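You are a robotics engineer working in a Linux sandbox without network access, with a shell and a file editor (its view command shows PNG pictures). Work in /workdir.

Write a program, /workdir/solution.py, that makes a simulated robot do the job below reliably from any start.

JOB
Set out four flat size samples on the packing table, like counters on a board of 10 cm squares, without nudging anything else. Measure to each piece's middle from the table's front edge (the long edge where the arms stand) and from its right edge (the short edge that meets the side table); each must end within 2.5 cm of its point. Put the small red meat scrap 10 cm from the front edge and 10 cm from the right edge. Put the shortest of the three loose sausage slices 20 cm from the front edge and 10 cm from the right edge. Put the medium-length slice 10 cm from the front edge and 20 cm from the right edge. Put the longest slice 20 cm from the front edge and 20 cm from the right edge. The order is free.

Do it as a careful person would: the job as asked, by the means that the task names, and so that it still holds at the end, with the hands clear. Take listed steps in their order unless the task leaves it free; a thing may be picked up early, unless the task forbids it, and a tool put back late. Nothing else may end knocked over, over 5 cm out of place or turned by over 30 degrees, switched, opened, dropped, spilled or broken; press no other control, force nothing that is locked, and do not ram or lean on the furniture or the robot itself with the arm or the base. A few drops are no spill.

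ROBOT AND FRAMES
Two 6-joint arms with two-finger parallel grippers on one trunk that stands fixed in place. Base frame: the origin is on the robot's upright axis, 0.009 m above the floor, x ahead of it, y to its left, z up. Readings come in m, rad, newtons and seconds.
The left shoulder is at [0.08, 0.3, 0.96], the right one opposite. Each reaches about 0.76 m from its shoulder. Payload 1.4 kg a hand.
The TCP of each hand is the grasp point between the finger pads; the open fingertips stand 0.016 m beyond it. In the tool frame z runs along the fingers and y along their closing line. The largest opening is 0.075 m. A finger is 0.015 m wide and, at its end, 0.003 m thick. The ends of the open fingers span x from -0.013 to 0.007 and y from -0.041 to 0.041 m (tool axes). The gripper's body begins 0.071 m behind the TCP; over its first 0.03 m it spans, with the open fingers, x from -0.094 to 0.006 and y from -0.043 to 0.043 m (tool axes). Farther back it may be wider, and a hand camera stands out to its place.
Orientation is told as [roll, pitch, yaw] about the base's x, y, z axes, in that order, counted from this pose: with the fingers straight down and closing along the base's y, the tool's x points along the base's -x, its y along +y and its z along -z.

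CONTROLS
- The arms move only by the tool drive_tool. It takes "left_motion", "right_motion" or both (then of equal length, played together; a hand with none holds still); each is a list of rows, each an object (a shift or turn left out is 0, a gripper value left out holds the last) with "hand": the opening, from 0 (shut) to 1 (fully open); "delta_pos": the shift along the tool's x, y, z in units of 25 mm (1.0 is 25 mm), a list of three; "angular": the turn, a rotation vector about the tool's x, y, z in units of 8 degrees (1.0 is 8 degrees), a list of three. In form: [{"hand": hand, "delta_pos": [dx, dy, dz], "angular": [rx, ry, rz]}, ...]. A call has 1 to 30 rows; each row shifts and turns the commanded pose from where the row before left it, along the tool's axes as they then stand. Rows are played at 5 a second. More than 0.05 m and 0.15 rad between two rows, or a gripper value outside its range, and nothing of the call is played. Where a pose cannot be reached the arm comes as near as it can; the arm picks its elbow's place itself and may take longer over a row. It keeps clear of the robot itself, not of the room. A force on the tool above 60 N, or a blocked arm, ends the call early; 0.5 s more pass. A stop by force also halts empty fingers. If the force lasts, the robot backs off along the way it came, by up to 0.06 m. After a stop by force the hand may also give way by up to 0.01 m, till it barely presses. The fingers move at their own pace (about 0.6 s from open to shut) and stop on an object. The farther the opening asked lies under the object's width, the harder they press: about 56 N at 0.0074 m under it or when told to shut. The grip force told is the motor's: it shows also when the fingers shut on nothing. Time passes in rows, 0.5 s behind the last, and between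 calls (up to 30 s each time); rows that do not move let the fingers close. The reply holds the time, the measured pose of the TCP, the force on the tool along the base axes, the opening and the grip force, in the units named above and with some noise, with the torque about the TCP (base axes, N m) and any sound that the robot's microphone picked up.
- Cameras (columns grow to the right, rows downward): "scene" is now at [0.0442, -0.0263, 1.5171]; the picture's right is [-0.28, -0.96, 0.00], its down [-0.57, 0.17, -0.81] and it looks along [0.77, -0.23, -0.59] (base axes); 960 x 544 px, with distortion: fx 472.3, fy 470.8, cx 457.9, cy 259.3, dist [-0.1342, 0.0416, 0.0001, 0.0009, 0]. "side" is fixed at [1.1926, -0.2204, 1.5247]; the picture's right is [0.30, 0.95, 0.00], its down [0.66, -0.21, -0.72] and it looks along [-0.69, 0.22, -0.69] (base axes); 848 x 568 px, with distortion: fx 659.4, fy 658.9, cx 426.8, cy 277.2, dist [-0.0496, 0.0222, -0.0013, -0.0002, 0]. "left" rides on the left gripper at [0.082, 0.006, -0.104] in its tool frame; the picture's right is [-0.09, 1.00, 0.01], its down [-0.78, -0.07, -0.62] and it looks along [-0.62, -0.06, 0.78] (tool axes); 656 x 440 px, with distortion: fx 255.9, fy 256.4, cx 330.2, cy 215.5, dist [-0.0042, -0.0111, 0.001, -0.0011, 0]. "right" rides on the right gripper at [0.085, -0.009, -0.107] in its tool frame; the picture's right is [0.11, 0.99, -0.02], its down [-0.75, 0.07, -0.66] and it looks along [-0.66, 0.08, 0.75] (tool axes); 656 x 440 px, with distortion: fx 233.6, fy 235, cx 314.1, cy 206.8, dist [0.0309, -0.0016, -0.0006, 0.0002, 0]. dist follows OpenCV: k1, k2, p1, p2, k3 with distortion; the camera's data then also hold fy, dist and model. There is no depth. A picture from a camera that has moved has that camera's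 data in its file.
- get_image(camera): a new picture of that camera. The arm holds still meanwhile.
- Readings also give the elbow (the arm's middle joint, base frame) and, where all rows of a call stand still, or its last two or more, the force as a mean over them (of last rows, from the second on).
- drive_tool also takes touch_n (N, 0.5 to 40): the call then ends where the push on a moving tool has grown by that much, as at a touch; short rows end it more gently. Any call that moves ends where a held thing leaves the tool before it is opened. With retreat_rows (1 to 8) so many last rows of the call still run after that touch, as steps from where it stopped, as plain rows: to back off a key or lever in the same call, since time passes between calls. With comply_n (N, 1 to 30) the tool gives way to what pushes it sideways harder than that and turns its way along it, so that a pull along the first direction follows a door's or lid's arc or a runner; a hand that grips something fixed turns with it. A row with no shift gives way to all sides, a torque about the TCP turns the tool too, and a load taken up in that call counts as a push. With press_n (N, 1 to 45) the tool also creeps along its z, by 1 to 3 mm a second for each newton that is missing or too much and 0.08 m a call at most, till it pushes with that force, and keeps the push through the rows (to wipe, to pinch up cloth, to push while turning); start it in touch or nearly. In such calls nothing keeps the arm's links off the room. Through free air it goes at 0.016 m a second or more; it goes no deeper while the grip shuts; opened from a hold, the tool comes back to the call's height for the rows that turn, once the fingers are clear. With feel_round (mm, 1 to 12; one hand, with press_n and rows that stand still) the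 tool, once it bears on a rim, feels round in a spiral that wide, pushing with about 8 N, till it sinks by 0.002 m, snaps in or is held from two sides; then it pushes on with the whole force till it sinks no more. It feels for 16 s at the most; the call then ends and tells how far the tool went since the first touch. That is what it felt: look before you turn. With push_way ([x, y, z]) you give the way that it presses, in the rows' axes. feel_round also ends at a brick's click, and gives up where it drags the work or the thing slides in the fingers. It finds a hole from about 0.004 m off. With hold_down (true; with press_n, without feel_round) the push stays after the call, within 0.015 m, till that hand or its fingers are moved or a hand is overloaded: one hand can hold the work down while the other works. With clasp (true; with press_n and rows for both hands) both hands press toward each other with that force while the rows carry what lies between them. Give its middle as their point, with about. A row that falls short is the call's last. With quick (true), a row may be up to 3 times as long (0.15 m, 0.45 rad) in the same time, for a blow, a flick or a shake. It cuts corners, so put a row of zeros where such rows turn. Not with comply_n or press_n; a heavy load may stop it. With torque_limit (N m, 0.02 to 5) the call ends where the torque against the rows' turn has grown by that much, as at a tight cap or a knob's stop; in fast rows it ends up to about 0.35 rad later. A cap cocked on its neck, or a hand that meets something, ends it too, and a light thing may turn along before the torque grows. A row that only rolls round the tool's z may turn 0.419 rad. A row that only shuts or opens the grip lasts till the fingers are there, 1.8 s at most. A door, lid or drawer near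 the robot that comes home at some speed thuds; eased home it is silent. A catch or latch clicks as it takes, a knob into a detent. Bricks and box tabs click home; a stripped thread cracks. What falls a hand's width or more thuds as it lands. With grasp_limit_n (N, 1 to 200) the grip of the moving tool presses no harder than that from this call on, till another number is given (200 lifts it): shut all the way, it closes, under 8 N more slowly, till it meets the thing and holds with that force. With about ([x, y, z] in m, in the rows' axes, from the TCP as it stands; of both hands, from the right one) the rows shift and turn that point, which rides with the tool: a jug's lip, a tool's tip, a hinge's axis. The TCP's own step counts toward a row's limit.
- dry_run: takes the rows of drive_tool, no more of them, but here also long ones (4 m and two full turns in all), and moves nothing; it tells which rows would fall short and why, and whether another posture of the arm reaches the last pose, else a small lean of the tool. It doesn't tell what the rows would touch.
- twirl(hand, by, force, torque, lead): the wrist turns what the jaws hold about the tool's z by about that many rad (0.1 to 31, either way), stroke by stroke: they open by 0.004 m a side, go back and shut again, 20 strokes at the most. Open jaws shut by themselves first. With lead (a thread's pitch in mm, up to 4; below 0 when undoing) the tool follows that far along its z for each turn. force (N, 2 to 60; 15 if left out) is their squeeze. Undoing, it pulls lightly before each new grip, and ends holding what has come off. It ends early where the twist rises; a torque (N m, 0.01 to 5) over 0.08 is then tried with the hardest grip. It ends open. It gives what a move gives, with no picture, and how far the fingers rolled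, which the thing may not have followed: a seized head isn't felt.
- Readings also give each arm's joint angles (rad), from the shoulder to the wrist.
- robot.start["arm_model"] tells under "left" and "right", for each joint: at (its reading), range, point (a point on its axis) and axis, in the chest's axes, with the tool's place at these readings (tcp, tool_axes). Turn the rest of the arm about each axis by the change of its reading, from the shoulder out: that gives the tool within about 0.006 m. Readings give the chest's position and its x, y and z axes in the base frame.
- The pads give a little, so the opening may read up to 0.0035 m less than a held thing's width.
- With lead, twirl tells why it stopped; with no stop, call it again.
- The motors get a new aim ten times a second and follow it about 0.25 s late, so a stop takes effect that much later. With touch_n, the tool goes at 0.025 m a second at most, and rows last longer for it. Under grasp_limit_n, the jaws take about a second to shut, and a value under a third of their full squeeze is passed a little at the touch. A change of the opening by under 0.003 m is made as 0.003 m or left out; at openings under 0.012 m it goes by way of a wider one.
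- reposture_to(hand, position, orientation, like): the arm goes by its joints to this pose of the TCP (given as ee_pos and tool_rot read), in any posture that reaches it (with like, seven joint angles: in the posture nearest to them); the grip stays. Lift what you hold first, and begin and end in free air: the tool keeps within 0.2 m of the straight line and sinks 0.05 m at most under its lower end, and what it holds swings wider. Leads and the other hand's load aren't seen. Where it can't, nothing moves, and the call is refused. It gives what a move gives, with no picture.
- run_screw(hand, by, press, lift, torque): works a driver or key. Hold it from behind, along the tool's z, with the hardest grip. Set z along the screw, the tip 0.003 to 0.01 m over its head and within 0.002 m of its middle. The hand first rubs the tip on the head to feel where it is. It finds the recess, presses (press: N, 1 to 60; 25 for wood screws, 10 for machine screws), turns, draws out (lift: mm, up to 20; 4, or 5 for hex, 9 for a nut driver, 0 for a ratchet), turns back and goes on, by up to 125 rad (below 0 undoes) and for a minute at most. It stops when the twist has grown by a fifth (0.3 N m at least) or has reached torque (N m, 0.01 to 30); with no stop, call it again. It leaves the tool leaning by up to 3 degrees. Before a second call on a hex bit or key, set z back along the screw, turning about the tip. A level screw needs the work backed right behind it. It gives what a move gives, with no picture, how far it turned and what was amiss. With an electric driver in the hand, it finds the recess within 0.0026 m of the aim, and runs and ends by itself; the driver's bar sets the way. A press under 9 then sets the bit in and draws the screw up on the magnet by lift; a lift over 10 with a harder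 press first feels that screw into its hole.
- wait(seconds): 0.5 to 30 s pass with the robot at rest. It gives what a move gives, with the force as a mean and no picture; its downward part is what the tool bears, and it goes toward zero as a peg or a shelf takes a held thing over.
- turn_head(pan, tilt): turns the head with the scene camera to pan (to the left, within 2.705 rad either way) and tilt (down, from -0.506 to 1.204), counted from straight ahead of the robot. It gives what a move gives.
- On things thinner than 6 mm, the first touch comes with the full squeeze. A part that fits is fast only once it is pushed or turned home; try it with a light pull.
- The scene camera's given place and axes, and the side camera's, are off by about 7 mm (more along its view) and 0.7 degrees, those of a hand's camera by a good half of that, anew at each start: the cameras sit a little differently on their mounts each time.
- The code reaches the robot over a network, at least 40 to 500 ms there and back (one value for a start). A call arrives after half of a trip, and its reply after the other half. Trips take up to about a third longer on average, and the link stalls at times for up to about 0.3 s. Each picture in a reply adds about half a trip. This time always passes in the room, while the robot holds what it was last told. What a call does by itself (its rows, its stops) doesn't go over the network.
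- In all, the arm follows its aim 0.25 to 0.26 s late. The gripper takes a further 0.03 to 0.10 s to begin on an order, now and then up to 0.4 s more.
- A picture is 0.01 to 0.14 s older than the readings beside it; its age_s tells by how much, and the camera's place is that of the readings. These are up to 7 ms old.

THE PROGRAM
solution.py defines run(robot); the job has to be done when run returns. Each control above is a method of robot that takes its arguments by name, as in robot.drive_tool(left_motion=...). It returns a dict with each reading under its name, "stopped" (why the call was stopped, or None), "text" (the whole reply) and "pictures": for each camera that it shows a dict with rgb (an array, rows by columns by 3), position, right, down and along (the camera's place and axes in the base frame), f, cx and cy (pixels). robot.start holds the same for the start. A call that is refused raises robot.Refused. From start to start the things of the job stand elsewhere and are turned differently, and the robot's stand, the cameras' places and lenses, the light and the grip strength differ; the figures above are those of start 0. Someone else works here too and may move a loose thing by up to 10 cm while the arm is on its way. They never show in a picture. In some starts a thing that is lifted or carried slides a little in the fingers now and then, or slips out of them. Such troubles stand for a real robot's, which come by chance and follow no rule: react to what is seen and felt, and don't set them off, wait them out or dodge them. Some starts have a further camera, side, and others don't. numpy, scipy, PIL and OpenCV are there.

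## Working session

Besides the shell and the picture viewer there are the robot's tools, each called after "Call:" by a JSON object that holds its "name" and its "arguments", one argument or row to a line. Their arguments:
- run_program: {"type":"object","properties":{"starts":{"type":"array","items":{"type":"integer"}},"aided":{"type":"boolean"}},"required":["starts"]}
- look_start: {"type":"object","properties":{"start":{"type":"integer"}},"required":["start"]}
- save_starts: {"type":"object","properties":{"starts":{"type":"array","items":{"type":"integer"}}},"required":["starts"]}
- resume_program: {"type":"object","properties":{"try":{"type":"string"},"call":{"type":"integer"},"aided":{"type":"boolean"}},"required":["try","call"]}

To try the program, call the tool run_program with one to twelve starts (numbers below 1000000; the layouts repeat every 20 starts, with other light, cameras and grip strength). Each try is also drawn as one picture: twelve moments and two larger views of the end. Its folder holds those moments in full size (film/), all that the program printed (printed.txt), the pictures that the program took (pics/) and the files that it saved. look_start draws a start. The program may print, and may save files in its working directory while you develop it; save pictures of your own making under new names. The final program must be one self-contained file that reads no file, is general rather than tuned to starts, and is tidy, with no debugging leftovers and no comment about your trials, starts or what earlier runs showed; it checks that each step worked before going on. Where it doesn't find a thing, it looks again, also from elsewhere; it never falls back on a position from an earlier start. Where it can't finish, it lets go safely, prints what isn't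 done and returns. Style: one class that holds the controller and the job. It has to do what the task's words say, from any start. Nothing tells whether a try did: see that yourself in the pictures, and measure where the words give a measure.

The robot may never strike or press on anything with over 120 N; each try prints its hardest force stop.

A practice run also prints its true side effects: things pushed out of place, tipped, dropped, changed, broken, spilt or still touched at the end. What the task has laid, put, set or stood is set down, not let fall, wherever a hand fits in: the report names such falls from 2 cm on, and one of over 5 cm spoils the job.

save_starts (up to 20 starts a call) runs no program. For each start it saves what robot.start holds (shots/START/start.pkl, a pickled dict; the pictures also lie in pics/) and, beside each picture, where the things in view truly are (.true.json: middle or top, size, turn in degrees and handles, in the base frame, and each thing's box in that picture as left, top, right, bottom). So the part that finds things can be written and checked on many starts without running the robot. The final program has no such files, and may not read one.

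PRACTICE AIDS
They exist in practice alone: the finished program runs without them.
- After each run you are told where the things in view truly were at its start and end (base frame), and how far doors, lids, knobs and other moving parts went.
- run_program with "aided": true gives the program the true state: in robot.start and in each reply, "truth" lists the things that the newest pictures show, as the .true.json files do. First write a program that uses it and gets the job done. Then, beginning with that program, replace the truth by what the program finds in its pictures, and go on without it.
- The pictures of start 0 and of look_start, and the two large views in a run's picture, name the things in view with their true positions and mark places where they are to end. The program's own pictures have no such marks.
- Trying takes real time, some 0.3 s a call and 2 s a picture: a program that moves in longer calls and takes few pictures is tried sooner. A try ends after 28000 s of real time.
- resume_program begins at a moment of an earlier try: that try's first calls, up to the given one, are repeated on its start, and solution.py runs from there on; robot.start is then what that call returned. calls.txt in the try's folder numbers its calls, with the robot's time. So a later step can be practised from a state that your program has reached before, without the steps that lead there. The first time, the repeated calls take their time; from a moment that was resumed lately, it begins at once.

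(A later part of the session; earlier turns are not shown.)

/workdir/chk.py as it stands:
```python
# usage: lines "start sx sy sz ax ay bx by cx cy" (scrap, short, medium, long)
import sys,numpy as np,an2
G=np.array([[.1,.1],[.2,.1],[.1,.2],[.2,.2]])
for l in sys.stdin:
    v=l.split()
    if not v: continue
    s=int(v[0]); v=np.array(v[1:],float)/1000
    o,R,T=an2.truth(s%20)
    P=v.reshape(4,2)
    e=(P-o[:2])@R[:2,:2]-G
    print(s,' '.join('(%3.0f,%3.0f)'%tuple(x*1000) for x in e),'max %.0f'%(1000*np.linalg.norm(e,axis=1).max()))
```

Call:
{"name": "run_program", "arguments": {
  "starts": [130,131,132,133,134,135,136,137,138,139]
}}

```text
start 130: the program ran to its end; ended at 302 s after 212 calls; force stops 0; side effects: none; picture: runs/041_start130/film.png
truly, at the start (base frame, m): sausage scrap middle [0.521, -0.242, 0.853], turned -176.0 degrees; packing table top [0.775, 0.632, 0.85], turned -94.0 degrees; loose sausage slice middle [0.576, -0.277, 0.853]; loose sausage slice middle [0.584, -0.168, 0.854]; loose sausage slice middle [0.57, -0.056, 0.855]; part-filled pouch middle [0.434, 0.035, 0.861]; slice of the part-filled pouch middle [0.479, 0.049, 0.861]; slice of the part-filled pouch middle [0.467, 0.046, 0.854]; slice of the part-filled pouch middle [0.443, 0.025, 0.854]; slice of the part-filled pouch middle [0.46, 0.027, 0.862]; slice of the part-filled pouch middle [0.44, 0.006, 0.862]; slice of the part-filled pouch middle [0.421, 0.0, 0.854]; slice of the part-filled pouch middle [0.413, -0.007, 0.861]; lower pouch of the fan middle [0.559, 0.531, 0.852]; lower pouch of the fan middle [0.56, 0.53, 0.851]; top pouch of the fan middle [0.543, 0.549, 0.853]
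truly, at the end (base frame, m): sausage scrap middle [0.413, -0.243, 0.853], turned -179.0 degrees; packing table top [0.775, 0.632, 0.85], turned -94.0 degrees; loose sausage slice middle [0.507, -0.247, 0.853]; loose sausage slice middle [0.412, -0.141, 0.854]; loose sausage slice middle [0.509, -0.146, 0.855]; top pouch of the fan middle [0.543, 0.549, 0.853]; lower pouch of the fan middle [0.546, 0.546, 0.85]; lower pouch of the fan middle [0.556, 0.539, 0.851]; lower pouch of the fan middle [0.559, 0.531, 0.852]; lower pouch of the fan middle [0.56, 0.53, 0.851]
truly, parts that move: kitchen scale tare button slides from 0 (shut) to 2 (open) mm: -0 at the start, -0 to -0 on the way, -0 at the end
The meat scrap lies 1.0 cm from its point.
The medium slice lies 0.2 cm from its point.
The shortest slice lies 0.4 cm from its point.
The longest slice lies 0.1 cm from its point.

start 131: the program ran to its end; ended at 187 s after 139 calls; force stops 0; side effects: none; picture: runs/041_start131/film.png
truly, at the start (base frame, m): sausage scrap middle [0.516, -0.261, 0.847], turned -46.0 degrees; packing table top [0.761, 0.582, 0.845], turned -91.0 degrees; loose sausage slice middle [0.603, -0.335, 0.848]; loose sausage slice middle [0.606, -0.225, 0.849]; loose sausage slice middle [0.587, -0.115, 0.849]; part-filled pouch middle [0.447, -0.03, 0.856]; slice of the part-filled pouch middle [0.428, -0.072, 0.856]; slice of the part-filled pouch middle [0.435, -0.065, 0.849]; slice of the part-filled pouch middle [0.456, -0.04, 0.849]; slice of the part-filled pouch middle [0.455, -0.058, 0.856]; slice of the part-filled pouch middle [0.474, -0.037, 0.856]; slice of the part-filled pouch middle [0.48, -0.017, 0.849]; slice of the part-filled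 pouch middle [0.492, -0.014, 0.856]
truly, at the end (base frame, m): sausage scrap middle [0.429, -0.305, 0.847], turned -39.0 degrees; packing table top [0.761, 0.582, 0.845], turned -91.0 degrees; loose sausage slice middle [0.53, -0.311, 0.848]; loose sausage slice middle [0.433, -0.209, 0.849]; loose sausage slice middle [0.532, -0.202, 0.849]; top pouch of the fan middle [0.533, 0.489, 0.847]; lower pouch of the fan middle [0.536, 0.486, 0.845]; lower pouch of the fan middle [0.547, 0.479, 0.846]; lower pouch of the fan middle [0.549, 0.471, 0.847]; lower pouch of the fan middle [0.55, 0.47, 0.846]
truly, parts that move: kitchen scale tare button slides from 0 (shut) to 2 (open) mm: -0 at the start, -0 to -0 on the way, -0 at the end
The meat scrap lies 0.1 cm from its point.
The medium slice lies 0.6 cm from its point.
The shortest slice lies 0.4 cm from its point.
The longest slice lies 0.2 cm from its point.

start 132: the program ran to its end; ended at 177 s after 137 calls; force stops 0; side effects: none; picture: runs/041_start132/film.png
truly, at the start (base frame, m): sausage scrap middle [0.366, 0.126, 0.852], turned -8.0 degrees; packing table top [0.64, 1.131, 0.849], turned -83.0 degrees; loose sausage slice middle [0.609, 0.201, 0.852]; loose sausage slice middle [0.597, 0.31, 0.853]; loose sausage slice middle [0.563, 0.417, 0.854]; slice of the part-filled pouch middle [0.399, 0.437, 0.861]; slice of the part-filled pouch middle [0.424, 0.455, 0.861]; part-filled pouch middle [0.413, 0.482, 0.86]; slice of the part-filled pouch middle [0.423, 0.474, 0.853]; slice of the part-filled pouch middle [0.44, 0.479, 0.861]; slice of the part-filled pouch middle [0.443, 0.5, 0.853]; slice of the part-filled pouch middle [0.455, 0.504, 0.861]; steel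 tray middle [0.623, -0.603, 0.869], turned -79.0 degrees
truly, at the end (base frame, m): sausage scrap middle [0.43, 0.206, 0.852], turned -4.0 degrees; packing table top [0.64, 1.131, 0.849], turned -83.0 degrees; loose sausage slice middle [0.53, 0.218, 0.852]; loose sausage slice middle [0.419, 0.307, 0.853]; loose sausage slice middle [0.52, 0.323, 0.854]; slice of the part-filled pouch middle [0.399, 0.437, 0.861]; part-filled pouch middle [0.413, 0.482, 0.86]; slice of the part-filled pouch middle [0.424, 0.455, 0.861]; slice of the part-filled pouch middle [0.423, 0.474, 0.853]; slice of the part-filled pouch middle [0.44, 0.479, 0.861]; slice of the part-filled pouch middle [0.443, 0.5, 0.853]; slice of the part-filled pouch middle [0.455, 0.504, 0.861]; steel tray middle [0.623, -0.603, 0.869], turned -79.0 degrees
truly, parts that move: kitchen scale tare button slides from 0 (shut) to 2 (open) mm: -0 at the start, -0 to -0 on the way, -0 at the end
The meat scrap lies 0.4 cm from its point.
The medium slice lies 0.3 cm from its point.
The shortest slice lies 0.6 cm from its point.
The longest slice lies 0.2 cm from its point.

start 133: the program ran to its end; ended at 207 s after 145 calls; force stops 0; side effects: none; picture: runs/041_start133/film.png
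truly, at the start (base frame, m): sausage scrap middle [0.463, -0.177, 0.861], turned -75.0 degrees; packing table top [0.79, 0.639, 0.858], turned -95.0 degrees; loose sausage slice middle [0.572, -0.266, 0.861]; loose sausage slice middle [0.583, -0.157, 0.862]; loose sausage slice middle [0.571, -0.045, 0.863]; slice of the part-filled pouch middle [0.47, 0.06, 0.862]; slice of the part-filled pouch middle [0.482, 0.062, 0.87]; part-filled pouch middle [0.437, 0.049, 0.869]; slice of the part-filled pouch middle [0.445, 0.039, 0.862]; slice of the part-filled pouch middle [0.463, 0.04, 0.87]; slice of the part-filled pouch middle [0.442, 0.02, 0.87]; slice of the part-filled pouch middle [0.423, 0.014, 0.862]; slice of the part-filled pouch middle [0.415, 0.008, 0.87]; lower pouch of the fan middle [0.573, 0.541, 0.859]; lower pouch of the fan middle [0.572, 0.542, 0.86]; lower pouch of the fan middle [0.57, 0.55, 0.86]
truly, at the end (base frame, m): sausage scrap middle [0.395, -0.228, 0.861], turned -74.0 degrees; loose sausage slice middle [0.494, -0.238, 0.861]; loose sausage slice middle [0.403, -0.131, 0.862]; loose sausage slice middle [0.498, -0.143, 0.863]; top pouch of the fan middle [0.557, 0.561, 0.861]; lower pouch of the fan middle [0.56, 0.558, 0.859]; lower pouch of the fan middle [0.57, 0.55, 0.86]; lower pouch of the fan middle [0.572, 0.542, 0.86]; lower pouch of the fan middle [0.573, 0.541, 0.859]
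truly, parts that move: kitchen scale tare button slides from 0 (shut) to 2 (open) mm: -0 at the start, -0 to -0 on the way, -0 at the end
The meat scrap lies 0.2 cm from its point.
The medium slice lies 0.4 cm from its point.
The shortest slice lies 0.2 cm from its point.
The longest slice lies 0.5 cm from its point.

start 134: the program ran to its end; ended at 177 s after 135 calls; force stops 0; side effects: none; picture: runs/041_start134/film.png
truly, at the start (base frame, m): sausage scrap middle [0.554, 0.258, 0.851], turned -24.0 degrees; loose sausage slice middle [0.668, 0.125, 0.852]; loose sausage slice middle [0.658, 0.234, 0.853]; loose sausage slice middle [0.627, 0.342, 0.853]; slice of the part-filled pouch middle [0.464, 0.366, 0.86]; slice of the part-filled pouch middle [0.471, 0.374, 0.853]; part-filled pouch middle [0.479, 0.411, 0.86]; slice of the part-filled pouch middle [0.489, 0.384, 0.861]; slice of the part-filled pouch middle [0.489, 0.402, 0.853]; slice of the part-filled pouch middle [0.506, 0.407, 0.861]; slice of the part-filled pouch middle [0.51, 0.427, 0.853]; slice of the part-filled pouch middle [0.521, 0.432, 0.86]
truly, at the end (base frame, m): sausage scrap middle [0.49, 0.136, 0.852], turned -17.0 degrees; packing table top [0.723, 1.054, 0.849], turned -85.0 degrees; loose sausage slice middle [0.59, 0.141, 0.852]; loose sausage slice middle [0.474, 0.228, 0.853]; loose sausage slice middle [0.58, 0.244, 0.853]; part-filled pouch middle [0.479, 0.411, 0.86]; slice of the part-filled pouch middle [0.464, 0.366, 0.86]; slice of the part-filled pouch middle [0.471, 0.374, 0.853]; slice of the part-filled pouch middle [0.489, 0.402, 0.853]; slice of the part-filled pouch middle [0.489, 0.384, 0.861]; slice of the part-filled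 pouch middle [0.506, 0.407, 0.861]; slice of the part-filled pouch middle [0.51, 0.427, 0.853]; slice of the part-filled pouch middle [0.521, 0.432, 0.86]
truly, parts that move: kitchen scale tare button slides from 0 (shut) to 2 (open) mm: -0 at the start, -0 to -0 on the way, -0 at the end
The meat scrap lies 0.1 cm from its point.
The medium slice lies 1.0 cm from its point.
The shortest slice lies 0.2 cm from its point.
The longest slice lies 0.2 cm from its point.

start 135: the program ran to its end; ended at 191 s after 150 calls; force stops 0; side effects: none; picture: runs/041_start135/film.png
truly, at the start (base frame, m): sausage scrap middle [0.48, -0.001, 0.846], turned -65.0 degrees; packing table top [0.662, 0.834, 0.844], turned -83.0 degrees; loose sausage slice middle [0.631, -0.096, 0.847]; loose sausage slice middle [0.619, 0.013, 0.848]; loose sausage slice middle [0.585, 0.119, 0.848]; part-filled pouch middle [0.435, 0.184, 0.855]; slice of the part-filled pouch middle [0.422, 0.14, 0.855]; slice of the part-filled pouch middle [0.428, 0.148, 0.848]; slice of the part-filled pouch middle [0.446, 0.176, 0.848]; slice of the part-filled pouch middle [0.446, 0.158, 0.855]; slice of the part-filled pouch middle [0.462, 0.181, 0.855]; slice of the part-filled pouch middle [0.466, 0.202, 0.848]; slice of the part-filled pouch middle [0.477, 0.206, 0.855]
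truly, at the end (base frame, m): sausage scrap middle [0.457, -0.085, 0.846], turned -55.0 degrees; packing table top [0.662, 0.834, 0.844], turned -83.0 degrees; loose sausage slice middle [0.566, -0.084, 0.847]; loose sausage slice middle [0.45, 0.013, 0.848]; loose sausage slice middle [0.54, 0.033, 0.848]; top pouch of the fan middle [0.449, 0.71, 0.846]; lower pouch of the fan middle [0.452, 0.708, 0.844]; lower pouch of the fan middle [0.468, 0.695, 0.846]; lower pouch of the fan middle [0.469, 0.694, 0.845]; lower pouch of the fan middle [0.464, 0.702, 0.845]; part-filled pouch middle [0.435, 0.184, 0.855]; slice of the part-filled pouch middle [0.477, 0.206, 0.855]; slice of the part-filled pouch middle [0.466, 0.202, 0.848]; slice of the part-filled pouch middle [0.446, 0.176, 0.848]; slice of the part-filled pouch middle [0.462, 0.181, 0.855]; slice of the part-filled pouch middle [0.446, 0.158, 0.855]
truly, parts that move: kitchen scale tare button slides from 0 (shut) to 2 (open) mm: -0 at the start, -0 to -0 on the way, -0 at the end
The meat scrap lies 0.4 cm from its point.
The medium slice lies 0.6 cm from its point.
The shortest slice lies 1.2 cm from its point.
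The longest slice lies 1.0 cm from its point.

start 136: the program ran to its end; ended at 206 s after 135 calls; force stops 0; side effects: none; picture: runs/041_start136/film.png
truly, at the start (base frame, m): sausage scrap middle [0.572, -0.379, 0.857], turned 155.0 degrees; packing table top [0.708, 0.536, 0.855], turned -87.0 degrees; loose sausage slice middle [0.615, -0.39, 0.858]; loose sausage slice middle [0.611, -0.28, 0.859]; loose sausage slice middle [0.584, -0.171, 0.859]; slice of the part-filled pouch middle [0.422, -0.14, 0.866]; top pouch of the fan middle [0.488, 0.427, 0.857]; lower pouch of the fan middle [0.491, 0.425, 0.855]; slice of the part-filled pouch middle [0.429, -0.133, 0.859]; lower pouch of the fan middle [0.505, 0.411, 0.857]; lower pouch of the fan middle [0.507, 0.41, 0.856]; lower pouch of the fan middle [0.502, 0.418, 0.856]; slice of the part-filled pouch middle [0.448, -0.124, 0.866]; part-filled pouch middle [0.438, -0.096, 0.866]; slice of the part-filled pouch middle [0.448, -0.105, 0.859]; slice of the part-filled pouch middle [0.465, -0.101, 0.866]
truly, at the end (base frame, m): sausage scrap middle [0.439, -0.375, 0.857], turned 155.0 degrees; loose sausage slice middle [0.533, -0.373, 0.858]; loose sausage slice middle [0.426, -0.276, 0.859]; loose sausage slice middle [0.522, -0.275, 0.859]; top pouch of the fan middle [0.488, 0.427, 0.857]; lower pouch of the fan middle [0.491, 0.425, 0.855]; lower pouch of the fan middle [0.502, 0.418, 0.856]; lower pouch of the fan middle [0.505, 0.411, 0.857]; lower pouch of the fan middle [0.507, 0.41, 0.856]; sealed sausage pack middle [0.579, 0.688, 0.87], turned -170.0 degrees
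truly, parts that move: kitchen scale tare button slides from 0 (shut) to 2 (open) mm: -0 at the start, -0 to -0 on the way, -0 at the end
The meat scrap lies 0.1 cm from its point.
The medium slice lies 0.8 cm from its point.
The shortest slice lies 0.5 cm from its point.
The longest slice lies 0.8 cm from its point.

start 137: the program ran to its end; ended at 223 s after 146 calls; force stops 0; side effects: none; picture: runs/041_start137/film.png
truly, at the start (base frame, m): sausage scrap middle [0.447, -0.379, 0.848], turned 62.0 degrees; packing table top [0.715, 0.603, 0.846], turned -88.0 degrees; loose sausage slice middle [0.602, -0.32, 0.849]; loose sausage slice middle [0.6, -0.211, 0.85]; loose sausage slice middle [0.575, -0.101, 0.85]; top pouch of the fan middle [0.492, 0.499, 0.848]; lower pouch of the fan middle [0.51, 0.482, 0.848]; lower pouch of the fan middle [0.496, 0.497, 0.846]; lower pouch of the fan middle [0.511, 0.481, 0.847]; lower pouch of the fan middle [0.507, 0.49, 0.847]; part-filled pouch middle [0.432, -0.023, 0.857]; slice of the part-filled pouch middle [0.475, -0.005, 0.857]; slice of the part-filled pouch middle [0.464, -0.009, 0.85]; slice of the part-filled pouch middle [0.458, -0.029, 0.858]; slice of the part-filled pouch middle [0.441, -0.032, 0.85]; slice of the part-filled pouch middle [0.44, -0.051, 0.858]
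truly, at the end (base frame, m): sausage scrap middle [0.427, -0.307, 0.849], turned 85.0 degrees; packing table top [0.715, 0.603, 0.846], turned -88.0 degrees; loose sausage slice middle [0.529, -0.301, 0.849]; loose sausage slice middle [0.42, -0.207, 0.85]; loose sausage slice middle [0.52, -0.195, 0.85]; top pouch of the fan middle [0.492, 0.499, 0.848]; lower pouch of the fan middle [0.496, 0.497, 0.846]; lower pouch of the fan middle [0.507, 0.49, 0.847]; lower pouch of the fan middle [0.51, 0.482, 0.848]; lower pouch of the fan middle [0.511, 0.481, 0.847]
truly, parts that move: kitchen scale tare button slides from 0 (shut) to 2 (open) mm: -0 at the start, -0 to -0 on the way, -0 at the end
The meat scrap lies 0.6 cm from its point.
The medium slice lies 0.8 cm from its point.
The shortest slice lies 0.4 cm from its point.
The longest slice lies 0.2 cm from its point.

start 138: the program ran to its end; ended at 278 s after 165 calls; force stops 0; side effects: none; picture: runs/041_start138/film.png
truly, at the start (base frame, m): sausage scrap middle [0.534, -0.252, 0.859], turned 123.0 degrees; loose sausage slice middle [0.595, -0.304, 0.86]; loose sausage slice middle [0.59, -0.194, 0.861]; loose sausage slice middle [0.563, -0.085, 0.861]; lower pouch of the fan middle [0.484, 0.497, 0.859]; lower pouch of the fan middle [0.485, 0.496, 0.858]; top pouch of the fan middle [0.467, 0.514, 0.859]; lower pouch of the fan middle [0.47, 0.511, 0.857]; lower pouch of the fan middle [0.481, 0.505, 0.858]; slice of the part-filled pouch middle [0.461, 0.009, 0.868]; part-filled pouch middle [0.417, -0.01, 0.868]; slice of the part-filled pouch middle [0.449, 0.005, 0.861]; slice of the part-filled pouch middle [0.444, -0.015, 0.868]; slice of the part-filled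 pouch middle [0.427, -0.019, 0.861]; slice of the part-filled pouch middle [0.427, -0.038, 0.868]; slice of the part-filled pouch middle [0.408, -0.046, 0.861]
truly, at the end (base frame, m): sausage scrap middle [0.417, -0.288, 0.859], turned 123.0 degrees; packing table top [0.687, 0.623, 0.857], turned -87.0 degrees; loose sausage slice middle [0.515, -0.286, 0.86]; loose sausage slice middle [0.408, -0.192, 0.861]; loose sausage slice middle [0.507, -0.183, 0.861]; top pouch of the fan middle [0.467, 0.514, 0.859]; lower pouch of the fan middle [0.47, 0.511, 0.857]; lower pouch of the fan middle [0.481, 0.505, 0.858]; lower pouch of the fan middle [0.484, 0.497, 0.859]; lower pouch of the fan middle [0.485, 0.496, 0.858]
Setback with the medium slice: it is not between the fingers.
The meat scrap lies 0.1 cm from its point.
The medium slice lies 0.6 cm from its point.
The shortest slice lies 0.3 cm from its point.
The longest slice lies 0.3 cm from its point.

start 139: the program ran to its end; ended at 221 s after 144 calls; force stops 0; side effects: none; picture: runs/041_start139/film.png
truly, at the start (base frame, m): sausage scrap middle [0.572, -0.347, 0.849], turned 8.0 degrees; loose sausage slice middle [0.648, -0.339, 0.849]; loose sausage slice middle [0.641, -0.229, 0.85]; loose sausage slice middle [0.611, -0.121, 0.851]; top pouch of the fan middle [0.501, 0.475, 0.849]; lower pouch of the fan middle [0.504, 0.472, 0.847]; lower pouch of the fan middle [0.519, 0.459, 0.848]; lower pouch of the fan middle [0.52, 0.458, 0.847]; lower pouch of the fan middle [0.516, 0.466, 0.848]; slice of the part-filled pouch middle [0.449, -0.094, 0.858]; slice of the part-filled pouch middle [0.456, -0.086, 0.851]; slice of the part-filled pouch middle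 [0.474, -0.077, 0.858]; part-filled pouch middle [0.464, -0.05, 0.858]; slice of the part-filled pouch middle [0.474, -0.058, 0.851]; slice of the part-filled pouch middle [0.491, -0.054, 0.858]; slice of the part-filled pouch middle [0.507, -0.03, 0.858]
truly, at the end (base frame, m): sausage scrap middle [0.47, -0.326, 0.849], turned 3.0 degrees; packing table top [0.719, 0.589, 0.846], turned -86.0 degrees; loose sausage slice middle [0.573, -0.322, 0.849]; loose sausage slice middle [0.462, -0.225, 0.85]; loose sausage slice middle [0.564, -0.216, 0.851]; top pouch of the fan middle [0.501, 0.475, 0.849]; lower pouch of the fan middle [0.504, 0.472, 0.847]; lower pouch of the fan middle [0.516, 0.466, 0.848]; lower pouch of the fan middle [0.519, 0.459, 0.848]; lower pouch of the fan middle [0.52, 0.458, 0.847]
truly, parts that move: kitchen scale tare button slides from 0 (shut) to 2 (open) mm: -0 at the start, -0 to -0 on the way, -0 at the end
The meat scrap lies 0.2 cm from its point.
The medium slice lies 0.3 cm from its point.
The shortest slice lies 0.3 cm from its point.
The longest slice lies 0.1 cm from its point.
```

```bash
cd /workdir && python chk.py <<'EOF'
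130 413 -243 507 -247 412 -141 509 -146
131 429 -305 530 -311 433 -209 532 -202
132 430 206 530 218 419 307 520 323
133 395 -228 494 -238 403 -131 498 -143
134 490 136 590 141 474 228 580 244
135 457 -85 566 -84 450 13 540 33
136 439 -375 533 -373 426 -276 522 -275
137 427 -307 529 -301 420 -207 520 -195
138 417 -288 515 -286 408 -192 507 -183
139 470 -326 573 -322 462 -225 564 -216
EOF
python seq.py runs/041_start13* runs/040_start12*; cmp solution.py main_v13.py && echo same; cat seq.py
```

```text
130 ( 12, -2) (  6,  1) (  4,  0) (  1,  1) max 12
131 (  2,  2) (  3, -2) (  4, -2) (  3,  7) max 7
132 ( -1,  1) (  0,  1) (  0,  3) (  2,  7) max 7
133 ( -3, -3) ( -4, -4) ( -4, -5) ( -8, -9) max 12
134 (  1,  3) (  1, -2) ( -7, -4) (  0,  2) max 8
135 (  5,  7) ( 13, -5) ( 10,  5) (  1, 14) max 14
136 (  1, -2) ( -5, -4) ( -7, -2) (-11, -6) max 12
137 (  2, -6) (  4, -3) ( -2, -6) ( -2,  3) max 7
138 ( -0,  0) ( -2, -3) ( -4, -4) ( -5,  0) max 6
139 (  0,  1) (  3, -2) ( -0,  3) (  2,  4) max 5
130 056 mea(109,97)14x8 | 096 med(111,196)89x33 | 138 sho(213,93)58x24 | 174 med(102,199)91x33 | 209 sho(204,100)64x21 | 244 lon(201,200)110x39
131 049 mea(99,99)16x8 | 087 med(101,194)88x28 | 125 sho(198,96)58x18 | 162 lon(200,202)108x36
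132 049 mea(98,98)16x9 | 088 med(98,199)83x31 | 127 sho(194,98)56x22 | 162 lon(200,202)106x36
133 059 mea(97,100)18x9 | 099 med(96,200)90x34 | 136 sho(199,98)59x24 | 171 lon(197,196)112x39
134 046 mea(100,102)16x9 | 084 med(91,195)84x33 | 123 sho(199,98)58x23 | 159 lon(200,202)108x39
135 049 mea(102,103)16x8 | 088 med(106,201)86x32 | 140 sho(209,92)55x22 | 176 lon(199,210)109x37
136 047 mea(101,101)14x8 | 087 med(92,202)90x32 | 125 sho(197,99)59x20 | 163 lon(192,197)111x38
137 061 mea(100,94)13x9 | 100 med(96,193)89x30 | 137 sho(202,96)59x20 | 173 lon(198,201)109x37
138 049 mea(99,101)14x9 | 089 med(274,188)90x32 | 127 med(94,197)89x32 | 162 sho(198,98)58x22 | 196 lon(197,200)109x39
139 059 mea(98,100)15x9 | 099 med(97,200)88x32 | 136 sho(200,97)58x23 | 171 lon(200,201)109x39
120 063 mea(102,101)13x8 | 102 med(263,178)88x30 | 141 med(102,193)88x30 | 178 sho(205,93)56x22 | 215 lon(210,201)108x37
121 048 mea(98,98)15x10 | 088 med(98,193)88x27 | 130 sho(200,100)57x18 | 168 lon(200,200)109x37
122 047 mea(95,98)19x8 | 087 med(99,198)91x33 | 125 sho(199,97)59x23 | 161 lon(199,204)112x39
123 048 mea(98,99)14x11 | 088 med(98,193)90x31 | 125 sho(204,94)59x20 | 162 lon(201,197)110x38
124 049 mea(99,92)15x9 | 088 med(97,194)86x32 | 128 sho(198,98)57x22 | 166 lon(199,202)110x37
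125 049 mea(93,103)14x8 | 089 med(104,201)91x30 | 127 sho(197,97)58x20 | 162 lon(198,201)109x38
126 061 mea(103,101)15x10 | 105 med(99,196)88x27 | 145 sho(203,97)59x18 | 182 lon(199,201)107x37
127 048 mea(99,99)13x10 | 088 med(98,198)91x33 | 124 sho(198,96)59x24 | 160 lon(199,200)111x40
128 048 mea(100,96)17x9 | 091 med(92,199)92x29 | 130 sho(199,102)61x18 | 167 lon(197,201)110x38
129 049 mea(96,100)14x8 | 092 med(101,202)89x30 | 131 sho(197,96)57x20 | 167 lon(195,199)109x37
same
import sys,glob,numpy as np,fp,main as M
for d in sys.argv[1:]:
    s=M.SampleLayout.__new__(M.SampleLayout); s.sizes={}; last=None; out=[]
    for f in sorted(glob.glob(d+'/pics/*scene.png'))[2:]:
        F=s.find_pieces(fp.load(f))[0]
        if len(F)<4: out.append(f[-13:-10]+' MISSING'); continue
        if last:
            n=max(F,key=lambda n:np.linalg.norm(F[n].at-last[n].at)); p=F[n]
            out.append('%s %s(%.0f,%.0f)%.0fx%.0f'%(f[-13:-10],n[:3],*(p.at[:2]*1000),p.length*1000,p.width*1000))
        last=F
    print(d[-3:],' | '.join(out))
```

View /workdir/runs/041_start138/film.png

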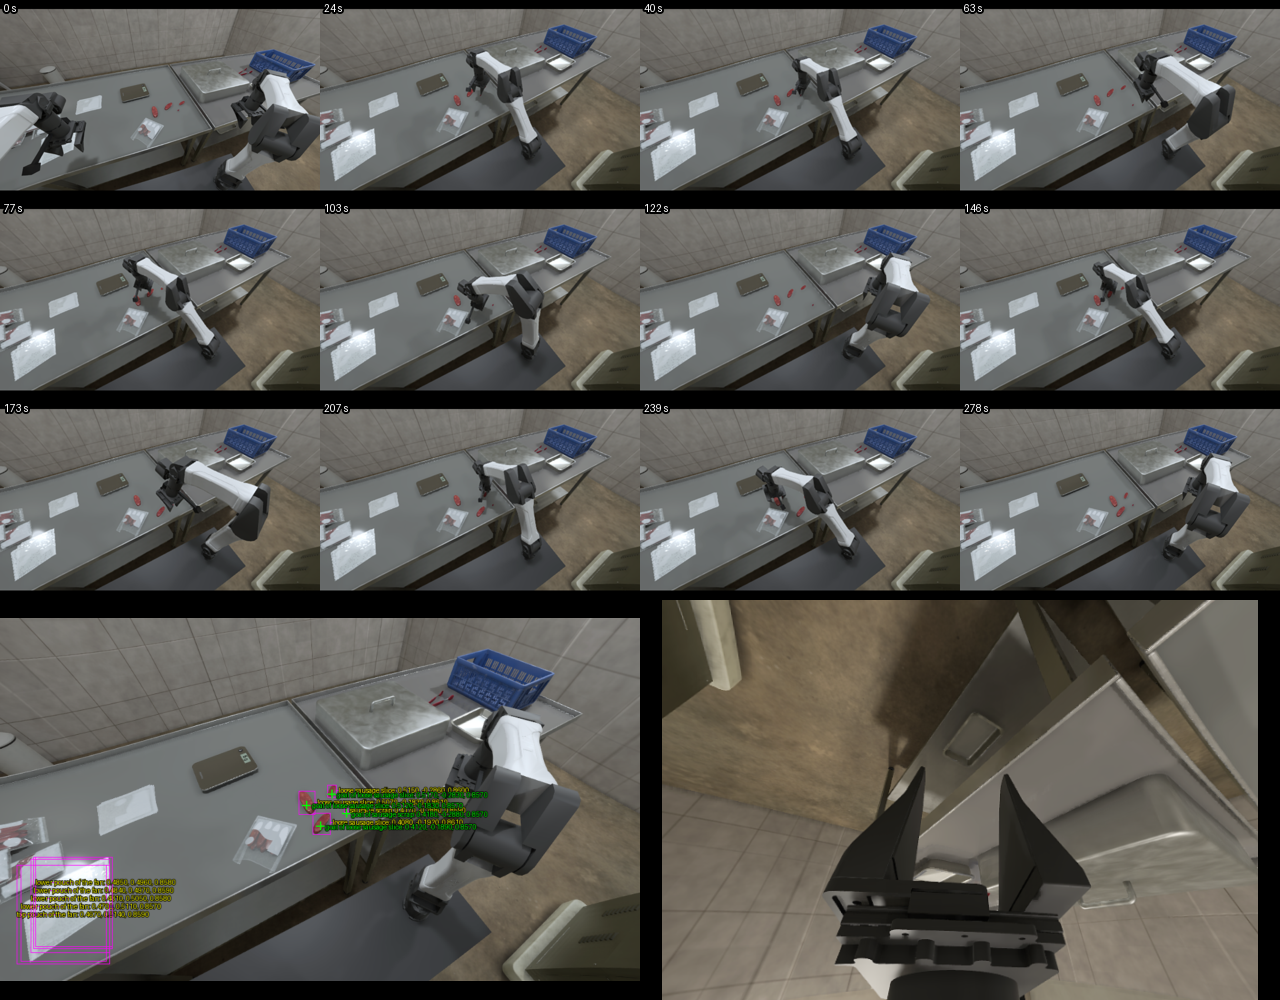

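```bash
cd /workdir && ls runs/041_start138/pics | grep png | tr '\n' ' '; echo; ls runs/040_start120/pics | grep png | tr '\n' ' '; echo; sed -n 60,90p runs/041_start138/calls.txt | cut -c1-200; echo; sed -n 76,103p runs/040_start120/calls.txt | cut -c1-200
```

```text
000_left.png 000_right.png 000_scene.png 000_side.png 008_scene.png 011_scene.png 016_right.png 020_right.png 026_right.png 045_right.png 049_scene.png 054_right.png 058_right.png 066_right.png 072_right.png 077_right.png 089_scene.png 094_right.png 097_right.png 104_right.png 110_right.png 114_right.png 123_right.png 127_scene.png 131_right.png 135_right.png 141_right.png 146_right.png 150_right.png 159_right.png 162_scene.png 166_right.png 170_right.png 175_right.png 181_right.png 184_right.png 193_right.png 196_scene.png 
000_left.png 000_right.png 000_scene.png 000_side.png 009_scene.png 012_scene.png 017_right.png 021_right.png 031_right.png 039_right.png 059_right.png 063_scene.png 068_right.png 071_right.png 079_right.png 086_right.png 091_right.png 102_scene.png 107_right.png 110_right.png 117_right.png 124_right.png 129_right.png 138_right.png 141_scene.png 145_right.png 149_right.png 154_right.png 160_right.png 164_right.png 174_right.png 178_scene.png 182_right.png 185_right.png 192_right.png 198_right.png 202_right.png 212_right.png 215_scene.png 
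60 103.0 s drive_tool
61 104.4 s wait
62 104.8 s get_image
63 106.8 s drive_tool
64 107.8 s drive_tool
65 109.2 s drive_tool
66 111.9 s drive_tool
67 113.8 s drive_tool
68 115.1 s drive_tool
69 118.5 s drive_tool
70 122.1 s drive_tool
71 122.5 s get_image
72 127.5 s drive_tool
73 130.4 s drive_tool
74 131.8 s wait
75 132.2 s get_image
76 134.4 s drive_tool
77 135.8 s wait
78 136.1 s get_image
79 138.2 s drive_tool
80 140.1 s drive_tool
81 141.5 s drive_tool
82 142.8 s drive_tool
83 144.1 s wait
84 144.5 s get_image
85 145.9 s drive_tool
86 148.2 s drive_tool
87 149.7 s drive_tool
88 151.1 s wait
89 151.4 s get_image
90 155.6 s drive_tool

76 125.7 s drive_tool
77 126.8 s drive_tool
78 128.8 s drive_tool
79 130.6 s drive_tool
80 131.9 s drive_tool
81 134.7 s drive_tool
82 138.1 s drive_tool
83 138.4 s get_image
84 143.0 s drive_tool
85 146.2 s drive_tool
86 147.4 s wait
87 147.7 s get_image
88 149.8 s drive_tool
89 151.1 s wait
90 151.3 s get_image
91 153.2 s drive_tool
92 154.9 s drive_tool
93 156.1 s drive_tool
94 157.2 s drive_tool
95 158.5 s wait
96 158.7 s get_image
97 159.9 s drive_tool
98 163.2 s drive_tool
99 164.8 s drive_tool
100 166.2 s drive_tool
101 167.5 s wait
102 167.7 s get_image
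103 168.9 s drive_tool
```

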